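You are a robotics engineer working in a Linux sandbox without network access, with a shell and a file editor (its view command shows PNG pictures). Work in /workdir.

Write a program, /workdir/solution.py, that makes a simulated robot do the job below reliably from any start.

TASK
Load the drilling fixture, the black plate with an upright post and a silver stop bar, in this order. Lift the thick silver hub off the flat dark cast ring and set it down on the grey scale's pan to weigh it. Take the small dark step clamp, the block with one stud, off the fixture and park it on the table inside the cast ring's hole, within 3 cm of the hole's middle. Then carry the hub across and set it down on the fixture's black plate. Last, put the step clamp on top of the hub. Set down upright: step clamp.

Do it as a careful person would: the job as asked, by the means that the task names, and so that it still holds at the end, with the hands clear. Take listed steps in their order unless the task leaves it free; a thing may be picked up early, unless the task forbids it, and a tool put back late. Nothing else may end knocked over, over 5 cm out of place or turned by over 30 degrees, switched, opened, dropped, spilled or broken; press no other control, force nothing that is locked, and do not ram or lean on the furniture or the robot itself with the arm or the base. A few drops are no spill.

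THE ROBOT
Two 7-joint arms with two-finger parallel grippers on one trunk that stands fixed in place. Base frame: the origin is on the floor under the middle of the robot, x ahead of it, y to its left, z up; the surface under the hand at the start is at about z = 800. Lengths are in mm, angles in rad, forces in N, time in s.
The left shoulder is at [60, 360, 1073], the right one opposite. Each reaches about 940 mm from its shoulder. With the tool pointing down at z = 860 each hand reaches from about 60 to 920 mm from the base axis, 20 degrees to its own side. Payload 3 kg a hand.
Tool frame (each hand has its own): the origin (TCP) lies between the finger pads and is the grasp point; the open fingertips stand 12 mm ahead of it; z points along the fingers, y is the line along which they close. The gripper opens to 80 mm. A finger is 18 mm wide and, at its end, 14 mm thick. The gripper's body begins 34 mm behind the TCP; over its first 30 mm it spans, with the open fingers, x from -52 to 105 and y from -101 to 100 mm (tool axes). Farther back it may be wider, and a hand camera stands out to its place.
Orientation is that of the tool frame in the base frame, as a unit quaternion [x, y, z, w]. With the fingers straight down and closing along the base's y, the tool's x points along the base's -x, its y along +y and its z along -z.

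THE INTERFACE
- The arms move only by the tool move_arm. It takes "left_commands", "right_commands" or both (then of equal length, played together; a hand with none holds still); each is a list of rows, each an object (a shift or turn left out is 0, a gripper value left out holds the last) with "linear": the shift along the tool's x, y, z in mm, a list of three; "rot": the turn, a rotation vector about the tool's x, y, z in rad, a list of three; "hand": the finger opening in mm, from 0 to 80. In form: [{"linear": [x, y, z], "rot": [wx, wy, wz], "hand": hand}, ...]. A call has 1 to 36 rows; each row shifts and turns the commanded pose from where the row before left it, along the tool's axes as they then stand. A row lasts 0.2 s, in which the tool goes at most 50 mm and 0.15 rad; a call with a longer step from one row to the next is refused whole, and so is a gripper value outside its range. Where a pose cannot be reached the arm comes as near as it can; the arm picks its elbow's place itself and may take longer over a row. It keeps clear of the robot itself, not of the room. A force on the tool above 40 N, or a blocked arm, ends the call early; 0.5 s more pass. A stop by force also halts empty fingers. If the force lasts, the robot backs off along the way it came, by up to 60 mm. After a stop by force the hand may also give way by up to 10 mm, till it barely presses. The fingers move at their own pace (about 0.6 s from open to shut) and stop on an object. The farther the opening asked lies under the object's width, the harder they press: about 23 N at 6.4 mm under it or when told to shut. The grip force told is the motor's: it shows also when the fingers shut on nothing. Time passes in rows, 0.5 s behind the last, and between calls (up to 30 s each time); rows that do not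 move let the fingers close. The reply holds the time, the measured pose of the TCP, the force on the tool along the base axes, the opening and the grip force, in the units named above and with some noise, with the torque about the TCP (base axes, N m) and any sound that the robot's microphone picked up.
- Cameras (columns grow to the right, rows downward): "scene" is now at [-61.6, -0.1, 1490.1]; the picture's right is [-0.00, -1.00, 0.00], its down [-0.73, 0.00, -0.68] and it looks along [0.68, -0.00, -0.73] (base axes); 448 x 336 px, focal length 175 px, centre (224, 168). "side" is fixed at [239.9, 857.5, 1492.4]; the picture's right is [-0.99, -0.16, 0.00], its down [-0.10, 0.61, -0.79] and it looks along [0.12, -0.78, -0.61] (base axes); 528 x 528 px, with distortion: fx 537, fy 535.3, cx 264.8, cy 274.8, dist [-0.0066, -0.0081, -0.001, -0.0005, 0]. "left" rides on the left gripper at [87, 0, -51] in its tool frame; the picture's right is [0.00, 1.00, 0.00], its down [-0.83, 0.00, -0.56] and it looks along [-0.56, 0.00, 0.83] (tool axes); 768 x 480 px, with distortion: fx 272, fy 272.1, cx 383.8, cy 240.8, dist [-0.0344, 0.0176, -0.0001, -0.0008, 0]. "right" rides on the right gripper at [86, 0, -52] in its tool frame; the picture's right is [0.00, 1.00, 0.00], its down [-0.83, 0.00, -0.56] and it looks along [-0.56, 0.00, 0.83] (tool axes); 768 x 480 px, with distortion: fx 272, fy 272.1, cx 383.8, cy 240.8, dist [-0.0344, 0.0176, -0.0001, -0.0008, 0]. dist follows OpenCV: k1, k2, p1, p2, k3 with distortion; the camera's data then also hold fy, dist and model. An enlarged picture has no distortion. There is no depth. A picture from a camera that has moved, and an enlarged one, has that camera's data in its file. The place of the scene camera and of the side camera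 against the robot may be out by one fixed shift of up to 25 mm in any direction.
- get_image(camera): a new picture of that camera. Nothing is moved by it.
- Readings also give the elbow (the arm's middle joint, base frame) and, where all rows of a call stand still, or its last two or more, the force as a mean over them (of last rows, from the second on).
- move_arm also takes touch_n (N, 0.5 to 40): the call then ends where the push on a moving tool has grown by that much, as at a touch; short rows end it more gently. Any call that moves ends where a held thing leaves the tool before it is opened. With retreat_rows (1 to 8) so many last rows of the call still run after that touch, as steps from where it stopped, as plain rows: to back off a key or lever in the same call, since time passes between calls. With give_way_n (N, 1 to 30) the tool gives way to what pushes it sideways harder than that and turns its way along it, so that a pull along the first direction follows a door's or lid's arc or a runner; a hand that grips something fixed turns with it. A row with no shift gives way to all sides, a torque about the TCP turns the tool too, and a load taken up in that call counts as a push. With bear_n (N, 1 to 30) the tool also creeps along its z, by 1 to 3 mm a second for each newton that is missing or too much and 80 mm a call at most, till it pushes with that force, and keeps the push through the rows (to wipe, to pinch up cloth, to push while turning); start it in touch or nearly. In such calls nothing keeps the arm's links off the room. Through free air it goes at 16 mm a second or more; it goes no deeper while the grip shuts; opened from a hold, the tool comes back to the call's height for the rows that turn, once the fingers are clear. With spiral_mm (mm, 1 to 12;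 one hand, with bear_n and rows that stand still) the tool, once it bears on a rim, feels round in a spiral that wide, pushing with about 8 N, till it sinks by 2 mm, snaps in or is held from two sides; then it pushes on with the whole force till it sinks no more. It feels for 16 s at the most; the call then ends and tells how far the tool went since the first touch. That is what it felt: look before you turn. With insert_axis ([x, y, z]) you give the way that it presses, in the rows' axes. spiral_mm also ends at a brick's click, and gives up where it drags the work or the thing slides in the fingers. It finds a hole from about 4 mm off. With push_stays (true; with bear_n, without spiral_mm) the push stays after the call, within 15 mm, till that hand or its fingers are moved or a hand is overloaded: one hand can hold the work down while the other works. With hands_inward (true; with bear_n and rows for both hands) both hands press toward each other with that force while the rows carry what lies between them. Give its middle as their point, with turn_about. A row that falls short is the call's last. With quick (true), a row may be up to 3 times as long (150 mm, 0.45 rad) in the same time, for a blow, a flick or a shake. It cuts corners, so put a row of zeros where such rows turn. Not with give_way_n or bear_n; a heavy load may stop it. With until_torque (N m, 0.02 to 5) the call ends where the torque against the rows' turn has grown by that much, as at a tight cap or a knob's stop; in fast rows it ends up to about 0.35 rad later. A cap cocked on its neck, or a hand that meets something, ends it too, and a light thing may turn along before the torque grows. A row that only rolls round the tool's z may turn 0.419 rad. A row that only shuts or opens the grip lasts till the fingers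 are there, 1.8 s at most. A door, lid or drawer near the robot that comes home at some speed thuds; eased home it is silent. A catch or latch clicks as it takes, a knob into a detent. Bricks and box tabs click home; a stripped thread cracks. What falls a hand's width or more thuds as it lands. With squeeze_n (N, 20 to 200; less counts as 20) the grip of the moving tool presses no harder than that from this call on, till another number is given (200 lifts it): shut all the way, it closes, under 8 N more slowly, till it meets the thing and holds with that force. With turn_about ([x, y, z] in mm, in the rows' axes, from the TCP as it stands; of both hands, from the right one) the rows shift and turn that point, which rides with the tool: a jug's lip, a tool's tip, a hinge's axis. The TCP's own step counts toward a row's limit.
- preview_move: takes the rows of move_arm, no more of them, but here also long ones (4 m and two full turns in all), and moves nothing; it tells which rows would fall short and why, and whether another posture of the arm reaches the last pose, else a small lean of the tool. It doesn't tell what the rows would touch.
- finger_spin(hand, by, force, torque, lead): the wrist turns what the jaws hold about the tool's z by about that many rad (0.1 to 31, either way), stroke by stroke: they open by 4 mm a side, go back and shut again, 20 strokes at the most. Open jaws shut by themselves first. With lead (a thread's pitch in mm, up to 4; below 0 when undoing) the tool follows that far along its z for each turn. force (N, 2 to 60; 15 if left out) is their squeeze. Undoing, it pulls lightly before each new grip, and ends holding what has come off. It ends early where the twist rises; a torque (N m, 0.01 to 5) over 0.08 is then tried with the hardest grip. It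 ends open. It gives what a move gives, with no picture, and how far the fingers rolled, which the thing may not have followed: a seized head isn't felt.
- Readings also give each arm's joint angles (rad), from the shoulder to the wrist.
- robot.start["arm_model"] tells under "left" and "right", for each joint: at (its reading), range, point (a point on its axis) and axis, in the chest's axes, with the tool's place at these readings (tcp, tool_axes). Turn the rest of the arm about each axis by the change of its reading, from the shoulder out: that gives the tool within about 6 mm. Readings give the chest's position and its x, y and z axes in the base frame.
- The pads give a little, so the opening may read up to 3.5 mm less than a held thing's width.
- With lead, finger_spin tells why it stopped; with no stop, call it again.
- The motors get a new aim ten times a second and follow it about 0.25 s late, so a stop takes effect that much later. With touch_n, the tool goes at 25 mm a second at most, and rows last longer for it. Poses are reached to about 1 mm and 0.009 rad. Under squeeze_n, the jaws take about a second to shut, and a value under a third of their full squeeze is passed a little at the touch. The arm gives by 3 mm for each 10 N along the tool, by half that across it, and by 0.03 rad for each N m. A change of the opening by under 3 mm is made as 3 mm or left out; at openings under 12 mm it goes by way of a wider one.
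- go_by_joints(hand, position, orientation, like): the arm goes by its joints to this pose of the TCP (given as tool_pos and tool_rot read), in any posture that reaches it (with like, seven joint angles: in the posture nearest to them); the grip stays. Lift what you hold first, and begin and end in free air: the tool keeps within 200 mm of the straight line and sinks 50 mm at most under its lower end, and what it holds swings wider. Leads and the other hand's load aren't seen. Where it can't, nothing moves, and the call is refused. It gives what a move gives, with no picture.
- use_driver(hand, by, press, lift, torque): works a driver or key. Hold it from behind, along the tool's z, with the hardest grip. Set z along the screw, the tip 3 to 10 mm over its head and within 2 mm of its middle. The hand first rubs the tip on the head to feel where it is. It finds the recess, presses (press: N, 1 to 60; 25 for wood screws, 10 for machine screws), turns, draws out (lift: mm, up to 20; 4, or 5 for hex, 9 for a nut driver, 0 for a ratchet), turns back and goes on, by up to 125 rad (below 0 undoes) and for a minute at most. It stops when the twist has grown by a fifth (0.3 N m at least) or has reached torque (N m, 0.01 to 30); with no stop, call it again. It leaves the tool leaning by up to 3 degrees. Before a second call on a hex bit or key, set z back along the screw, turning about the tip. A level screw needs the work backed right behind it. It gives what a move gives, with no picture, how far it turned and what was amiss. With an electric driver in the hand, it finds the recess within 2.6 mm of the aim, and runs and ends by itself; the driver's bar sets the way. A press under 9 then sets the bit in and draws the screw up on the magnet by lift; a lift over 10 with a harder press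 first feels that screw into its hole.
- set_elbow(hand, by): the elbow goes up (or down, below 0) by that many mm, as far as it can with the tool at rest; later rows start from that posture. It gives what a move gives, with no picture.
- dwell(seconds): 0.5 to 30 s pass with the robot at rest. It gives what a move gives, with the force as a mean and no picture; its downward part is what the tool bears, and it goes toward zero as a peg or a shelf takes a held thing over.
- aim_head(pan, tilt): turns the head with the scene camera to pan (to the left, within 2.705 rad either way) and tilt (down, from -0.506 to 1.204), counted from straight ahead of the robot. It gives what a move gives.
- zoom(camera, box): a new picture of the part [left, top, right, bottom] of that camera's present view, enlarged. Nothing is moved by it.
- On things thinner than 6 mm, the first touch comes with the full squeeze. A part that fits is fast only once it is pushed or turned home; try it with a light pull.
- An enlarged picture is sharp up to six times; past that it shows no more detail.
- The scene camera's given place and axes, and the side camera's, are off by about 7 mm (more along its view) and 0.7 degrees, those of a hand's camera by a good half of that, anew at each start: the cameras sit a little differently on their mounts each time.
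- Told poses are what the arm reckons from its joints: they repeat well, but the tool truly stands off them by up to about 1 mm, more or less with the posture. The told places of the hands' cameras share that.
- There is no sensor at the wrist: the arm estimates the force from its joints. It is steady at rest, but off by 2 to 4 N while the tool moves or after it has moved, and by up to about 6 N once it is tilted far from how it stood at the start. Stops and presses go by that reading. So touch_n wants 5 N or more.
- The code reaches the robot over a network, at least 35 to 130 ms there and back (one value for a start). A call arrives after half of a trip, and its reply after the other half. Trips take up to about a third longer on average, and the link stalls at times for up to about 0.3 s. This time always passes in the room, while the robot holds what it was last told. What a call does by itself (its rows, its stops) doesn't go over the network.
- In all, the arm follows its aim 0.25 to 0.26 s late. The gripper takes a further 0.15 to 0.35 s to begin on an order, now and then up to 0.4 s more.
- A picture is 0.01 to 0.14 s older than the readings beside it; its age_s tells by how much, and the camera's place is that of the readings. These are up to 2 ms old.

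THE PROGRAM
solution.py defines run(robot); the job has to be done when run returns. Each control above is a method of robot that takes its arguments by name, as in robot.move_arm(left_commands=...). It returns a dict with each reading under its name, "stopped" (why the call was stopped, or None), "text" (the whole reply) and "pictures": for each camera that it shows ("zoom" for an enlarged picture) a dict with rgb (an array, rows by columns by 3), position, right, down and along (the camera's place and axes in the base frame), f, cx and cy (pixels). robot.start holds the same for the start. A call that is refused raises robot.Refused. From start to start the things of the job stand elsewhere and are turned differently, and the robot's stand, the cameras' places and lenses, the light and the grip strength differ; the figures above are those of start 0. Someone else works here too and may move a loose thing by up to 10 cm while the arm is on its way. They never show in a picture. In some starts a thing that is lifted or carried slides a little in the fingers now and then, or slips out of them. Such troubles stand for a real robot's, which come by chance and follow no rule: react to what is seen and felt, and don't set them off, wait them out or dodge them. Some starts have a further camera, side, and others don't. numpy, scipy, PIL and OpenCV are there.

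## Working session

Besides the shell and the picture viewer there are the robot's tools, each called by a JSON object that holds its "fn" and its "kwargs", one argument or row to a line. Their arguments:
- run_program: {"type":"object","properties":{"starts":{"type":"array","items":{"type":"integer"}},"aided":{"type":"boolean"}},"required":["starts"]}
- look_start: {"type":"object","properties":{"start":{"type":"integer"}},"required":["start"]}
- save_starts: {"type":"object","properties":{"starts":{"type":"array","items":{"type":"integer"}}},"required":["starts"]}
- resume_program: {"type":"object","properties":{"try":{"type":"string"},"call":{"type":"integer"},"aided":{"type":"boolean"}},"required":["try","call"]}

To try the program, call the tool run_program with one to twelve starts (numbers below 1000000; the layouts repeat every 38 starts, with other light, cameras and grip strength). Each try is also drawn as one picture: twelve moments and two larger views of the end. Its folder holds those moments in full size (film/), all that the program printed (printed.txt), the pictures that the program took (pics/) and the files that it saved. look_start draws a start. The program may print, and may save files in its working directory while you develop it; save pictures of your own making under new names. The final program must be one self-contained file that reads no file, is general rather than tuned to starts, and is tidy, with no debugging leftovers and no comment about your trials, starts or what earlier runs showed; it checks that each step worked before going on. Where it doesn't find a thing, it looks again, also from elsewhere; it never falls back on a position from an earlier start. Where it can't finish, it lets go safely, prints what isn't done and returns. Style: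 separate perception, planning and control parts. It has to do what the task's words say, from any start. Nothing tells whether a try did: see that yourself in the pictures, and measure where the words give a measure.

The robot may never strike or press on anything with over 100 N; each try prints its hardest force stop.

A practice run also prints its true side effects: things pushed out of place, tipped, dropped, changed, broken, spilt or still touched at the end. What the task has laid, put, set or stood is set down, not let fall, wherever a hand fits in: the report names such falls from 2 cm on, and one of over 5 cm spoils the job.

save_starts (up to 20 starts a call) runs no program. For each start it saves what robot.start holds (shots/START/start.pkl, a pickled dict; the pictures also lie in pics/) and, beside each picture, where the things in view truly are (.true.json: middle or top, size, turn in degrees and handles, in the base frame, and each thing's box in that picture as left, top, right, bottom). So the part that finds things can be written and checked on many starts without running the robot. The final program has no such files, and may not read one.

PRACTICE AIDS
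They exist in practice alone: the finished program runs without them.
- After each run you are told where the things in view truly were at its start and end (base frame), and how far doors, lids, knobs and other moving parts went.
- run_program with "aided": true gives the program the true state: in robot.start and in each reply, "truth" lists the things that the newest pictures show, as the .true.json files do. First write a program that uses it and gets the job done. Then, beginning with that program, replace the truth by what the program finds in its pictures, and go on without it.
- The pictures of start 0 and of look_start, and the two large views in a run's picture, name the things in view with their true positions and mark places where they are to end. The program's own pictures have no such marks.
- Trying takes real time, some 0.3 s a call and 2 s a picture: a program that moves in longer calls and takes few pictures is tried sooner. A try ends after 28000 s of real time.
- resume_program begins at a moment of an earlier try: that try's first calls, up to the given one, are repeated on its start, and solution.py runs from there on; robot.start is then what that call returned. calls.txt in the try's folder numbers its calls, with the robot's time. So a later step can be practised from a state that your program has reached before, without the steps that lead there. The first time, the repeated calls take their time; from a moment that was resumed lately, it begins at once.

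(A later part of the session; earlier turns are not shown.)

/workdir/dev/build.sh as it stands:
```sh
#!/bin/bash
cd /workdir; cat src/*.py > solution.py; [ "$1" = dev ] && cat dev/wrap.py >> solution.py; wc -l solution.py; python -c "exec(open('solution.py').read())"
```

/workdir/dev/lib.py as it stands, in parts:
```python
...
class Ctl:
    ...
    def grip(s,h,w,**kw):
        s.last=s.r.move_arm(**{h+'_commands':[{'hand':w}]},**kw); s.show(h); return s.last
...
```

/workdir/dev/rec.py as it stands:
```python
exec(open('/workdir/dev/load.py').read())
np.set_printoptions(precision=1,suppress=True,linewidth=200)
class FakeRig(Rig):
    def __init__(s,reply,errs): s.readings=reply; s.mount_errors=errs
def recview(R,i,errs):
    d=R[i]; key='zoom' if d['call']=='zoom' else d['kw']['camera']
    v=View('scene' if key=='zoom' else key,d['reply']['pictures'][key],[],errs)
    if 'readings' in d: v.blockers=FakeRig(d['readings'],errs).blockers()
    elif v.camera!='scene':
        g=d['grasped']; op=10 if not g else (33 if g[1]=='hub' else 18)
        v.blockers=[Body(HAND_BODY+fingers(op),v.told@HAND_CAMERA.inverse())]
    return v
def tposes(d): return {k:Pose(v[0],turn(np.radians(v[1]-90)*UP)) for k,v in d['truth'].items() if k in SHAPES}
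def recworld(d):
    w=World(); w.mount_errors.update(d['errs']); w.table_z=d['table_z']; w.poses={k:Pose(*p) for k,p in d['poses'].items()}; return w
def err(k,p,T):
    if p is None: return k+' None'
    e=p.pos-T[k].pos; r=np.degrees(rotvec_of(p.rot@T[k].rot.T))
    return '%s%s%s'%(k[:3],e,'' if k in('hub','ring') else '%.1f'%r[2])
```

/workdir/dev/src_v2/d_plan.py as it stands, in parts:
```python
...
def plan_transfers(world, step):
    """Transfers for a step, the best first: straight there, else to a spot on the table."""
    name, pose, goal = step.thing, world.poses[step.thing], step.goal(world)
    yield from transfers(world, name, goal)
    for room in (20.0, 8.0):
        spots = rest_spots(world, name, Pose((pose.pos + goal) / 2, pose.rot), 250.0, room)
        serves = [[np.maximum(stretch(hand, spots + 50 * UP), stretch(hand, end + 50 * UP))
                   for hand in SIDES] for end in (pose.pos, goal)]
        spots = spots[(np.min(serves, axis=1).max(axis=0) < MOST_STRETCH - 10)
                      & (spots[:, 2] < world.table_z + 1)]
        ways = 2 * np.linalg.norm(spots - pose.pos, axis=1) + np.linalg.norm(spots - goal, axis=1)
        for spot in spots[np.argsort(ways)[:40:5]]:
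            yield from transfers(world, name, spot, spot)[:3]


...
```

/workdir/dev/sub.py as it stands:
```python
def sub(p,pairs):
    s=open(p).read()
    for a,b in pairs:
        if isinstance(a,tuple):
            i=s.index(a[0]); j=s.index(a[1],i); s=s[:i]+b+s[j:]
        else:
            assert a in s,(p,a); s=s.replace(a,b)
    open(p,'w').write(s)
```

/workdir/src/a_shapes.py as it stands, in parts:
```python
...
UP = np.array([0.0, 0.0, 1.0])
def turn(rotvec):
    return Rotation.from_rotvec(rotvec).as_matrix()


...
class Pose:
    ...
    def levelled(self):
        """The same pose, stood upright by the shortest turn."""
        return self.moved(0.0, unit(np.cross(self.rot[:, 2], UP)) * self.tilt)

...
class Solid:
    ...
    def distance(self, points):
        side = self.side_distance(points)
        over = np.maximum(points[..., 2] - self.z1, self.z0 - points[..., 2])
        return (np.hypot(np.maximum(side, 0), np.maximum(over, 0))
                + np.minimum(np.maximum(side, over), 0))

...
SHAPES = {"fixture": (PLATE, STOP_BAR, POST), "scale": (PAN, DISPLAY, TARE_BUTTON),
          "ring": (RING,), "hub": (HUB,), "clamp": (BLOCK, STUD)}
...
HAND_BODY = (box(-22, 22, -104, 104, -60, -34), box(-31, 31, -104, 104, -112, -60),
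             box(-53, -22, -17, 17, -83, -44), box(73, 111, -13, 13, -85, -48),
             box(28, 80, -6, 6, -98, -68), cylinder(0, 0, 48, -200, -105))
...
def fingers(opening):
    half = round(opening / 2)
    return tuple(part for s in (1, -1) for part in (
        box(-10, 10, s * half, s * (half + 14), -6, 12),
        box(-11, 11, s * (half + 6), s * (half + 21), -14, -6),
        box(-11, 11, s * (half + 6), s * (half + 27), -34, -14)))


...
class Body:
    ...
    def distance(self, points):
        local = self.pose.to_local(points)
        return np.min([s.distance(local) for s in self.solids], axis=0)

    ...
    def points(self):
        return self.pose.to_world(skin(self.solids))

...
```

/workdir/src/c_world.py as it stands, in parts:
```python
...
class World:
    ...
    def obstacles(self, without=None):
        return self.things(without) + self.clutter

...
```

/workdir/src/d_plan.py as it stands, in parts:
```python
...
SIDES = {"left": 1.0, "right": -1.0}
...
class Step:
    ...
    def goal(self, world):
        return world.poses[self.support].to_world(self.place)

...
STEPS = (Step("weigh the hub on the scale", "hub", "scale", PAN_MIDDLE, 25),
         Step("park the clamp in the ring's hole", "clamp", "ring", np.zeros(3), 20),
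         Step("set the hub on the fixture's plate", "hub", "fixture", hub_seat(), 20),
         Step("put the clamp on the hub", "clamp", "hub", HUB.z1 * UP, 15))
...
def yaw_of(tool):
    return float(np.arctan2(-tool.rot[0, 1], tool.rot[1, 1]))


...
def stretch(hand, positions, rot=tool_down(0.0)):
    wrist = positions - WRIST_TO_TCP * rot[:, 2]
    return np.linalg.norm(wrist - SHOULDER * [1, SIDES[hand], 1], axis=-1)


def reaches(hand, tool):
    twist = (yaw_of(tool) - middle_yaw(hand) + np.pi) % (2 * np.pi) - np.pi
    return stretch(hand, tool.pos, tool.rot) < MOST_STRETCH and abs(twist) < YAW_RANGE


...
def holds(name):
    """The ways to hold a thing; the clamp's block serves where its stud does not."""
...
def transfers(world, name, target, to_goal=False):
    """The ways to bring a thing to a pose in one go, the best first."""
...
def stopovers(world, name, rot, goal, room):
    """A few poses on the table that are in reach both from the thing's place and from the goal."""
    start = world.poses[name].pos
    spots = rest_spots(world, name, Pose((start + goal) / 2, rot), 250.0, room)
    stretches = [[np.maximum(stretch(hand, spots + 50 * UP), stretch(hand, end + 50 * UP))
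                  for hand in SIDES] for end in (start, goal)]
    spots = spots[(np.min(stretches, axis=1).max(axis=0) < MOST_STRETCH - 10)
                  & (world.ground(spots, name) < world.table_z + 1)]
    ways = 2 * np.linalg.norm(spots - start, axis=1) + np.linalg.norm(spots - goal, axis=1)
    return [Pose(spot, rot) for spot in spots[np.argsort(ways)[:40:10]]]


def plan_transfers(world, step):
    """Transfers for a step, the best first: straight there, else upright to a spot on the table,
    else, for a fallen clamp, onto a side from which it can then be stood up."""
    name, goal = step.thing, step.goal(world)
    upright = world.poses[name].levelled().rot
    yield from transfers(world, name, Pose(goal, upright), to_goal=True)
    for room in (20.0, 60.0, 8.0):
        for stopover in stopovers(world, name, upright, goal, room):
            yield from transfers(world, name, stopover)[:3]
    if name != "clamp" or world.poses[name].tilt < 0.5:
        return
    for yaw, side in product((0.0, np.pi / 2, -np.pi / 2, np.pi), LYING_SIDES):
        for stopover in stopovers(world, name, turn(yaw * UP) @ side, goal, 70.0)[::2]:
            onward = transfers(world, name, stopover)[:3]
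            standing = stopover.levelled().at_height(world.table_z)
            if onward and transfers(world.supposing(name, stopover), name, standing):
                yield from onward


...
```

```bash
cd /workdir; cat >> dev/t8.py <<'E'
    if t is None:
        print('   table',w.table_corners.min(0),w.table_corners.max(0),[len(stopovers(w,'clamp',np.eye(3),STEPS[3].goal(w),r)) for r in (20,60,70)], w.poses['clamp'].rot[:,2],Body(SHAPES['clamp'],w.poses['clamp']).bottom-w.table_z)
        for h in holds('clamp'):
            p=w.poses['clamp']@h.tool
            if abs(p.rot[2,1])>0.1 or p.rot[2,2]>-0.45: continue
            pts=Body(HAND_BODY+fingers(h.grip.loose),p).points()
            print('     ',h.grip.loose,'yaw %.2f lean %.2f'%(yaw_of(p),np.arcsin(p.rot[2,0])),[bool(reaches(k,p)) for k in SIDES],'tab %.1f'%(pts[:,2].min()-w.table_z),np.array([b.distance(pts).min() for b in w.obstacles('clamp')]))
E
python dev/t8.py
```

```text
40 533
  none 1.9087376594543457
   table [ 323.9 -546.9] [951.9 361.1] [4, 4, 3] [ 0.8  0.6 -0. ] -0.08440910182582684
      36 yaw 0.61 lean 0.00 [True, True] tab 7.9 [ 28.8  37.9 -18.6  85.5  39.4]
      36 yaw 0.61 lean 0.18 [True, True] tab 6.3 [32.1 32.5 -5.9 93.5 27.5]
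      36 yaw 0.61 lean 0.35 [True, True] tab 5.2 [ 36.   26.6   6.5 101.1  16.8]
      36 yaw 0.61 lean 0.53 [False, True] tab 4.5 [ 40.1  20.3  21.7 108.2   8.7]
      36 yaw 0.61 lean 0.70 [False, True] tab 4.3 [ 44.1  13.7  37.7 114.7   0.6]
      36 yaw 0.61 lean 0.87 [False, False] tab 4.5 [ 46.1   6.8  47.4 120.3  -9.7]
      36 yaw 0.61 lean 1.05 [False, False] tab -4.1 [ 46.2  -0.3  47.2 125.  -15.3]
      36 yaw -2.54 lean -1.05 [False, False] tab -52.3 [ 46.2  -0.3  47.2 125.  -15.3]
      36 yaw -2.54 lean -0.87 [False, False] tab -34.4 [ 46.1   6.8  47.4 120.3  -9.7]
      36 yaw -2.54 lean -0.70 [False, False] tab -14.8 [ 44.1  13.7  47.7 114.7   0.6]
      36 yaw -2.54 lean -0.53 [False, False] tab 4.5 [ 40.1  20.3  38.2 108.2   8.7]
      36 yaw -2.54 lean -0.35 [True, False] tab 5.2 [ 36.   26.6  26.2 101.1  16.8]
      36 yaw -2.54 lean -0.18 [True, False] tab 6.3 [32.1 32.5 14.8 93.5 27.5]
      36 yaw -2.54 lean -0.00 [True, False] tab 7.9 [28.8 37.9  4.5 85.5 39.4]
41 533
   right open 56 yaw 1.98>0.00 lean 0.00>0.79 room 20.0 20.0 [ 0. 20. 10.] False [ -51.1 -339.5   40. ] up [0. 1. 0.] 1.3s
   left open 36 yaw 0.00>0.26 lean -0.67>0.87 room 20.0 20.0 [ 0.  20.  38.1] True [ 24.4 -19.1  85. ] up [0. 0. 1.] 0.2s
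42 533
  none 3.0657145977020264
   table [ 276.7 -550.8] [896.7 369.2] [4, 4, 4] [ 0.9 -0.4  0. ] -0.8245850735087288
      36 yaw -0.46 lean -0.01 [False, True] tab 7.4 [ 39.7  99.3 -18.6  37.6  36.7]
      36 yaw -0.46 lean 0.16 [False, True] tab 6.1 [ 47.9 105.3  -4.5  33.8  23.4]
      36 yaw -0.46 lean 0.34 [False, True] tab 4.9 [ 55.7 111.3   9.2  28.6  10.8]
      36 yaw -0.46 lean 0.51 [False, True] tab 4.2 [ 63.  117.1  25.3  22.7   1.3]
      36 yaw -0.46 lean 0.69 [False, True] tab 4.0 [ 63.2 122.4  42.1  16.2  -5.8]
      36 yaw -0.46 lean 0.86 [False, True] tab 4.2 [ 63.3 127.2  52.5   9.3 -13.1]
      36 yaw -0.46 lean 1.04 [False, True] tab -3.6 [ 63.4 131.3  52.4   2.3 -23. ]
      36 yaw 2.68 lean -1.04 [False, True] tab -51.4 [ 63.4 131.3  52.4   2.3 -23. ]
      36 yaw 2.68 lean -0.86 [False, True] tab -33.3 [ 63.3 127.2  52.5   9.3 -13.1]
      36 yaw 2.68 lean -0.69 [False, True] tab -13.7 [ 63.2 122.4  52.7  16.2  -5.8]
      36 yaw 2.68 lean -0.51 [False, True] tab 4.2 [ 63.  117.1  43.6  22.7   1.3]
      36 yaw 2.68 lean -0.34 [False, True] tab 4.9 [ 55.7 111.3  31.8  28.6  10.8]
      36 yaw 2.68 lean -0.16 [False, True] tab 6.1 [ 47.9 105.3  20.6  33.8  23.4]
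      36 yaw 2.68 lean 0.01 [False, True] tab 7.4 [39.7 99.3 10.6 37.6 36.7]
43 533
  none 1.5838415622711182
   table [ 373.3 -449.2] [997.3 522.8] [4, 3, 1] [-0.1 -1.  -0. ] -0.6042854623510721
      36 yaw 1.48 lean -1.05 [False, True] tab -53.1 [ 25.8 285.7  49.8   1.6 280. ]
      36 yaw 1.48 lean -0.88 [False, True] tab -35.2 [ 25.6 285.6  49.9   8.6 276. ]
      36 yaw 1.48 lean -0.70 [False, True] tab -15.6 [ 25.5 285.4  50.2  12.6 271.6]
      36 yaw 1.48 lean -0.53 [False, True] tab 3.9 [ 25.4 283.7  44.   15.  266.9]
      36 yaw 1.48 lean -0.35 [False, True] tab 4.6 [ 25.3 270.7  32.5  17.7 262.2]
      36 yaw 1.48 lean -0.18 [False, True] tab 5.7 [ 22.  258.1  21.7  20.6 256.6]
      36 yaw 1.48 lean -0.00 [False, True] tab 7.3 [ 13.2 246.2  12.1  22.8 249.7]
      36 yaw -1.66 lean 0.00 [True, False] tab 7.3 [ 13.2 190.6 -18.2  22.8 249.7]
      36 yaw -1.66 lean 0.18 [True, False] tab 5.7 [ 22.  207.5  -3.9  20.6 256.6]
      36 yaw -1.66 lean 0.35 [True, False] tab 4.6 [ 25.3 227.1  10.6  17.7 262.2]
      36 yaw -1.66 lean 0.53 [True, False] tab 3.9 [ 25.4 248.2  26.6  15.  266.9]
      36 yaw -1.66 lean 0.70 [False, False] tab 3.7 [ 25.5 269.8  43.1  12.6 271.6]
      36 yaw -1.66 lean 0.88 [False, False] tab 3.9 [ 25.6 285.6  49.9   8.6 276. ]
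      36 yaw -1.66 lean 1.05 [False, False] tab -4.8 [ 25.8 285.7  49.8   1.6 280. ]
```

```bash
cd /workdir; cat >> dev/t8.py <<'E'
for h in holds('clamp'):
    p=w.poses['clamp']@h.tool; e=Pose(STEPS[3].goal(w),w.poses['clamp'].levelled().rot)@h.tool
    if abs(p.rot[2,1])>0.1 or p.rot[2,2]>-0.45 or e.rot[2,2]>-0.3: continue
    pts=Body(HAND_BODY+fingers(h.grip.loose),e).points()
    print('   PLACE  ',h.grip.loose,'yaw %.2f lean %.2f %.2f'%(yaw_of(e),np.arcsin(p.rot[2,0]),np.arcsin(e.rot[2,0])),[(bool(reaches(k,e)),int(stretch(k,e.pos,e.rot))) for k in SIDES],np.array([b.distance(pts).min() for b in w.obstacles('clamp')]))
print(HAND_BODY)
E
python dev/t8.py | grep PLACE
```

```text
   PLACE   36 yaw 1.48 lean -1.05 0.52 [(False, 569), (True, 661)] [ 17.6 150.   22.8 143.1 199.3]
   PLACE   36 yaw 1.48 lean -0.88 0.70 [(False, 556), (True, 682)] [ 10.4 140.2  22.6 144.7 196.5]
   PLACE   36 yaw 1.48 lean -0.70 0.87 [(False, 548), (True, 702)] [ -1.1 131.7  22.5 144.  193.7]
   PLACE   36 yaw 1.48 lean -0.53 1.05 [(False, 543), (True, 719)] [ -5.1 118.6  13.2 142.1 191. ]
   PLACE   36 yaw 1.48 lean -0.35 1.22 [(False, 542), (True, 734)] [ -4.8 104.9   1.1 140.4 187.4]
   PLACE   36 yaw -1.66 lean 0.35 -1.22 [(True, 542), (False, 734)] [ -4.8  52.   -7.6 140.4 187.4]
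   PLACE   36 yaw -1.66 lean 0.53 -1.05 [(True, 543), (False, 719)] [ -5.1  60.8   0.4 142.1 191. ]
   PLACE   36 yaw -1.66 lean 0.70 -0.87 [(True, 548), (False, 702)] [ -1.1  74.   13.1 144.  193.7]
   PLACE   36 yaw -1.66 lean 0.88 -0.70 [(True, 556), (False, 682)] [ 10.4  84.9  22.6 144.7 196.5]
   PLACE   36 yaw -1.66 lean 1.05 -0.52 [(True, 569), (False, 661)] [ 17.6 101.1  22.8 143.1 199.3]
```

```bash
cd /workdir; python - <<'E'
exec(open('dev/sub.py').read())
sub('src/d_plan.py',[
('''    return [Pose(spot, rot) for spot in spots[np.argsort(ways)[:40:10]]]
''','''    spots = spots[np.argsort(ways)]
    while len(spots):
        yield Pose(spots[0], rot)
        spots = spots[np.linalg.norm(spots - spots[0], axis=1) > 70]
'''),
('"""A few poses on the table that are in reach both from the thing\'s place and from the goal."""','"""Poses spread over the table, in reach from the thing\'s place and the goal; nearest first."""'),
('''    for room in (20.0, 60.0, 8.0):
        for stopover in stopovers(world, name, upright, goal, room):''','''    for room in (20.0, 8.0):
        for stopover in islice(stopovers(world, name, upright, goal, room), 12):'''),
('''        for stopover in stopovers(world, name, turn(yaw * UP) @ side, goal, 70.0)[::2]:
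            onward = transfers(world, name, stopover)[:3]
''','''        for stopover in islice(stopovers(world, name, turn(yaw * UP) @ side, goal, 30.0), 12):
            onward = transfers(world, name, stopover)[:3]
'''),
])
s=open('dev/t8.py').read(); s=s[:s.index('    if t is None:\n        print(\'   table')]; open('dev/t11.py','w').write(s)
E
python dev/t11.py
```

```text
40 533
   right open 36 yaw 0.61>1.57 lean 0.53>0.52 room 4.5 4.6 [ 0.  20.  37.3] False [ 290.9 -219.7   20. ] up [-1.  0.  0.] 2.8s
   right open 36 yaw 1.57>1.57 lean 0.87>-0.70 room 4.6 20.0 [ 0.  20.  38.5] True [ 25.1 -18.8  86.6] up [0. 0. 1.] 0.0s
41 533
   right open 56 yaw 1.98>1.57 lean 0.00>0.79 room 20.0 20.0 [ 0. 20. 10.] False [ -51.1 -219.5   40. ] up [0. 1. 0.] 0.8s
   left open 36 yaw -1.57>-1.31 lean 0.83>-0.70 room 20.0 9.5 [ 0.  20.  38.5] True [ 24.4 -19.1  85. ] up [0. 0. 1.] 0.1s
42 533
   right open 36 yaw -0.46>1.57 lean 0.34>0.35 room 4.9 5.3 [ 0.  20.  36.1] False [ 296.7 -215.6   20. ] up [-1.  0.  0.] 5.8s
   right open 36 yaw 1.57>1.57 lean 0.87>-0.70 room 4.6 20.0 [ 0.  20.  38.5] True [ 24.9 -19.4  85. ] up [0. 0. 1.] 0.1s
43 533
   right open 36 yaw 1.48>1.48 lean -0.53>1.05 room 3.9 13.4 [ 0.  20.  37.3] False [ -46.3 -318.2    0. ] up [0. 0. 1.] 0.5s
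   right open 36 yaw 1.48>1.48 lean -0.00>-0.00 room 20.0 20.0 [ 0.  20.  35.5] True [ 24.8 -18.5  85.9] up [ 0. -0.  1.] 1.0s
```

```bash
cd /workdir; dev/build.sh dev; sed -i 's/    #HOOK/    drops([0,0,0,3])/' solution.py
```

```text
1577 solution.py
```

{"fn": "run_program", "kwargs": {
  "starts": [44,45,46,47],
  "aided": true
}}

```text
start 44: the program ran to its end; ended at 1029 s after 218 calls; force stops 0; side effects: table clamp tipped; picture: runs/016_start44/film.png
truly, at the start (base frame, mm): aluminium hub middle [550.0, -63.0, 846.0], turned 90.0 degrees; parts scale pan top [502.0, 397.0, 818.0], turned 90.0 degrees; step clamp middle [450.0, 137.0, 850.0], turned 90.0 degrees; long wooden table top [600.0, 25.0, 800.0], turned 90.0 degrees; drilling fixture middle [440.0, 167.0, 870.0], turned 90.0 degrees; parts scale middle [520.0, 397.0, 809.0], turned 90.0 degrees; parts scale tare button middle [606.0, 452.0, 819.0], slid to -0.0 (shut 0.0, open 2.0); cast ring blank middle [550.0, -63.0, 808.0], turned 90.0 degrees; spare chuck jaw middle [750.0, 167.0, 820.0], turned 90.0 degrees
truly, at the end (base frame, mm): aluminium hub middle [465.0, 148.0, 855.0], turned 90.0 degrees; parts scale pan top [502.0, 397.0, 818.0], turned 90.0 degrees; step clamp middle [377.0, -89.0, 820.0], turned 90.0 degrees; long wooden table top [600.0, 25.0, 800.0], turned 90.0 degrees; drilling fixture middle [440.0, 167.0, 870.0], turned 90.0 degrees; parts scale middle [520.0, 397.0, 809.0], turned 90.0 degrees; parts scale tare button middle [606.0, 452.0, 819.0], slid to -0.0 (shut 0.0, open 2.0)
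truly, parts that move: parts scale tare button slides from 0 (shut) to 2 (open) mm: -0 at the start, -0 to -0 on the way, -0 at the end
done: weigh the hub on the scale
done: park the clamp in the ring's hole
done: set the hub on the fixture's plate
dropped clamp (array([410.,  16., 795.]), -173.0, 90) -> err[-3.2 25.3 24.2] yaw-20.5 tilt89.0/90
put the clamp on the hub: the clamp is not where it was
put the clamp on the hub: the clamp is not where it was
put the clamp on the hub: the clamp is not where it was
put the clamp on the hub: the clamp is not where it was
put the clamp on the hub: the clamp is not in sight
put the clamp on the hub: the clamp is not where it was
put the clamp on the hub: the clamp is not in sight
giving up: could not find the clamp
not done: put the clamp on the hub
sim 1029s real 1794s cpu 732s pics 91

start 45: the program ran to its end; ended at 213 s after 106 calls; force stops 0; side effects: table clamp tipped; table clamp was dropped, not set down; step clamp was let fall 7 cm into its place; picture: runs/016_start45/film.png
truly, at the start (base frame, mm): aluminium hub middle [550.0, -407.0, 846.0], turned 90.0 degrees; parts scale pan top [502.0, 53.0, 818.0], turned 90.0 degrees; step clamp middle [450.0, -207.0, 850.0], turned 90.0 degrees; long wooden table top [600.0, -25.0, 800.0], turned 90.0 degrees; drilling fixture middle [440.0, -177.0, 870.0], turned 90.0 degrees; parts scale middle [520.0, 53.0, 809.0], turned 90.0 degrees; parts scale tare button middle [606.0, 108.0, 819.0], slid to -0.0 (shut 0.0, open 2.0); cast ring blank middle [550.0, -407.0, 808.0], turned 90.0 degrees; spare chuck jaw middle [750.0, -177.0, 820.0], turned 90.0 degrees
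truly, at the end (base frame, mm): aluminium hub middle [466.0, -196.0, 855.0], turned 90.0 degrees; parts scale pan top [502.0, 53.0, 818.0], turned 90.0 degrees; step clamp middle [443.0, -319.0, 820.0], turned -180.0 degrees; long wooden table top [600.0, -25.0, 800.0], turned 90.0 degrees; drilling fixture middle [440.0, -177.0, 870.0], turned 90.0 degrees; cast ring blank middle [550.0, -407.0, 808.0], turned 90.0 degrees
truly, parts that move: parts scale tare button slides from 0 (shut) to 2 (open) mm: -0 at the start, -0 to -0 on the way, -0 at the end
done: weigh the hub on the scale
done: park the clamp in the ring's hole
done: set the hub on the fixture's plate
dropped clamp (array([ 443., -319.,  795.]), -180.0, 90) -> err[ 0.2 25.3 23.9] yaw-102.5 tilt90.3/90
giving up: found no way to take hold of the clamp and bring it there
not done: put the clamp on the hub
sim 213s real 305s cpu 65s pics 41

start 46: the program ran to its end; ended at 282 s after 136 calls; force stops 0; side effects: table clamp tipped; table clamp was dropped, not set down; step clamp was let fall 10 cm into its place; picture: runs/016_start46/film.png
truly, at the start (base frame, mm): aluminium hub middle [600.0, -218.0, 846.0], turned 90.0 degrees; parts scale pan top [552.0, 242.0, 818.0], turned 90.0 degrees; step clamp middle [500.0, -18.0, 850.0], turned 90.0 degrees; long wooden table top [650.0, -25.0, 800.0], turned 90.0 degrees; drilling fixture middle [490.0, 12.0, 870.0], turned 90.0 degrees; parts scale middle [570.0, 242.0, 809.0], turned 90.0 degrees; parts scale tare button middle [656.0, 297.0, 819.0], slid to -0.0 (shut 0.0, open 2.0); cast ring blank middle [600.0, -218.0, 808.0], turned 90.0 degrees; spare chuck jaw middle [800.0, 12.0, 820.0], turned 90.0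 degrees
truly, at the end (base frame, mm): aluminium hub middle [516.0, -7.0, 855.0], turned 90.0 degrees; parts scale pan top [552.0, 242.0, 818.0], turned 90.0 degrees; step clamp middle [654.0, -6.0, 820.0], turned 144.0 degrees; long wooden table top [650.0, -25.0, 800.0], turned 90.0 degrees; drilling fixture middle [490.0, 12.0, 870.0], turned 90.0 degrees
truly, parts that move: parts scale tare button slides from 0 (shut) to 2 (open) mm: -0 at the start, -0 to -0 on the way, -0 at the end
done: weigh the hub on the scale
park the clamp in the ring's hole: the clamp is not where it was
done: park the clamp in the ring's hole
done: set the hub on the fixture's plate
dropped clamp (array([654.,  -6., 795.]), 144.0, 90) -> err[-13.2 -20.8  23.1] yaw-149.0 tilt91.6/90
giving up: found no way to take hold of the clamp and bring it there
not done: put the clamp on the hub
sim 282s real 419s cpu 85s pics 53

start 47: the program ran to its end; ended at 1000 s after 219 calls; force stops 0; side effects: table clamp tipped; table clamp was dropped, not set down; step clamp was let fall 7 cm into its place; picture: runs/016_start47/film.png
truly, at the start (base frame, mm): aluminium hub middle [550.0, -161.0, 846.0], turned 90.0 degrees; parts scale pan top [502.0, 299.0, 818.0], turned 90.0 degrees; step clamp middle [450.0, 39.0, 850.0], turned 90.0 degrees; long wooden table top [600.0, -25.0, 800.0], turned 90.0 degrees; drilling fixture middle [440.0, 69.0, 870.0], turned 90.0 degrees; parts scale middle [520.0, 299.0, 809.0], turned 90.0 degrees; parts scale tare button middle [606.0, 354.0, 819.0], slid to -0.0 (shut 0.0, open 2.0); cast ring blank middle [550.0, -161.0, 808.0], turned 90.0 degrees; spare chuck jaw middle [750.0, 69.0, 820.0], turned 90.0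 degrees
truly, at the end (base frame, mm): aluminium hub middle [464.0, 51.0, 855.0], turned 91.0 degrees; parts scale pan top [502.0, 299.0, 818.0], turned 90.0 degrees; step clamp middle [424.0, -116.0, 820.0], turned -124.0 degrees; long wooden table top [600.0, -25.0, 800.0], turned 90.0 degrees; drilling fixture middle [440.0, 69.0, 870.0], turned 90.0 degrees; parts scale middle [520.0, 299.0, 809.0], turned 90.0 degrees
truly, parts that move: parts scale tare button slides from 0 (shut) to 2 (open) mm: -0 at the start, -0 to -0 on the way, -0 at the end
done: weigh the hub on the scale
done: park the clamp in the ring's hole
done: set the hub on the fixture's plate
dropped clamp (array([518.,  -6., 885.]), 90.0, 0) -> err[-0.1 -0.3 -0.3] yaw0.0 tilt0.0/0
recovered
dropped clamp (array([ 424., -116.,  795.]), -124.0, 90) -> err[-20.7  14.5  24.5] yaw75.1 tilt89.8/90
put the clamp on the hub: the clamp is not in sight
put the clamp on the hub: the clamp is not in sight
put the clamp on the hub: the clamp is not in sight
put the clamp on the hub: the clamp is not in sight
put the clamp on the hub: the clamp is not in sight
put the clamp on the hub: the clamp is not in sight
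put the clamp on the hub: the clamp is not in sight
put the clamp on the hub: the clamp is not in sight
giving up: too many attempts to put the clamp on the hub
not done: put the clamp on the hub
sim 1000s real 1788s cpu 718s pics 92
```

```bash
cd /workdir; ls; wc -l src/*.py; cat dev/build.sh; ls runs | tail -30
```

```text
dev
m1.png
m2.png
m_015_start40.png
m_015_start41.png
m_scene.png
m_side.png
pics
runs
shots
solution.py
src
start0
tab.py
  248 src/a_shapes.py
  232 src/b_vision.py
  260 src/c_world.py
  337 src/d_plan.py
  387 src/e_control.py
 1464 total
#!/bin/bash
cd /workdir; cat src/*.py > solution.py; [ "$1" = dev ] && cat dev/wrap.py >> solution.py; wc -l solution.py; python -c "exec(open('solution.py').read())"
012_start23
012_start24
012_start25
012_start26
012_start27
012_start28
012_start29
012_start30
012_start31
013_start17
013_start27
013_start30
013_start32
013_start33
013_start34
013_start35
013_start36
013_start37
013_start38
013_start39
013_start5
014_start30
015_start40
015_start41
015_start42
015_start43
016_start44
016_start45
016_start46
016_start47
```

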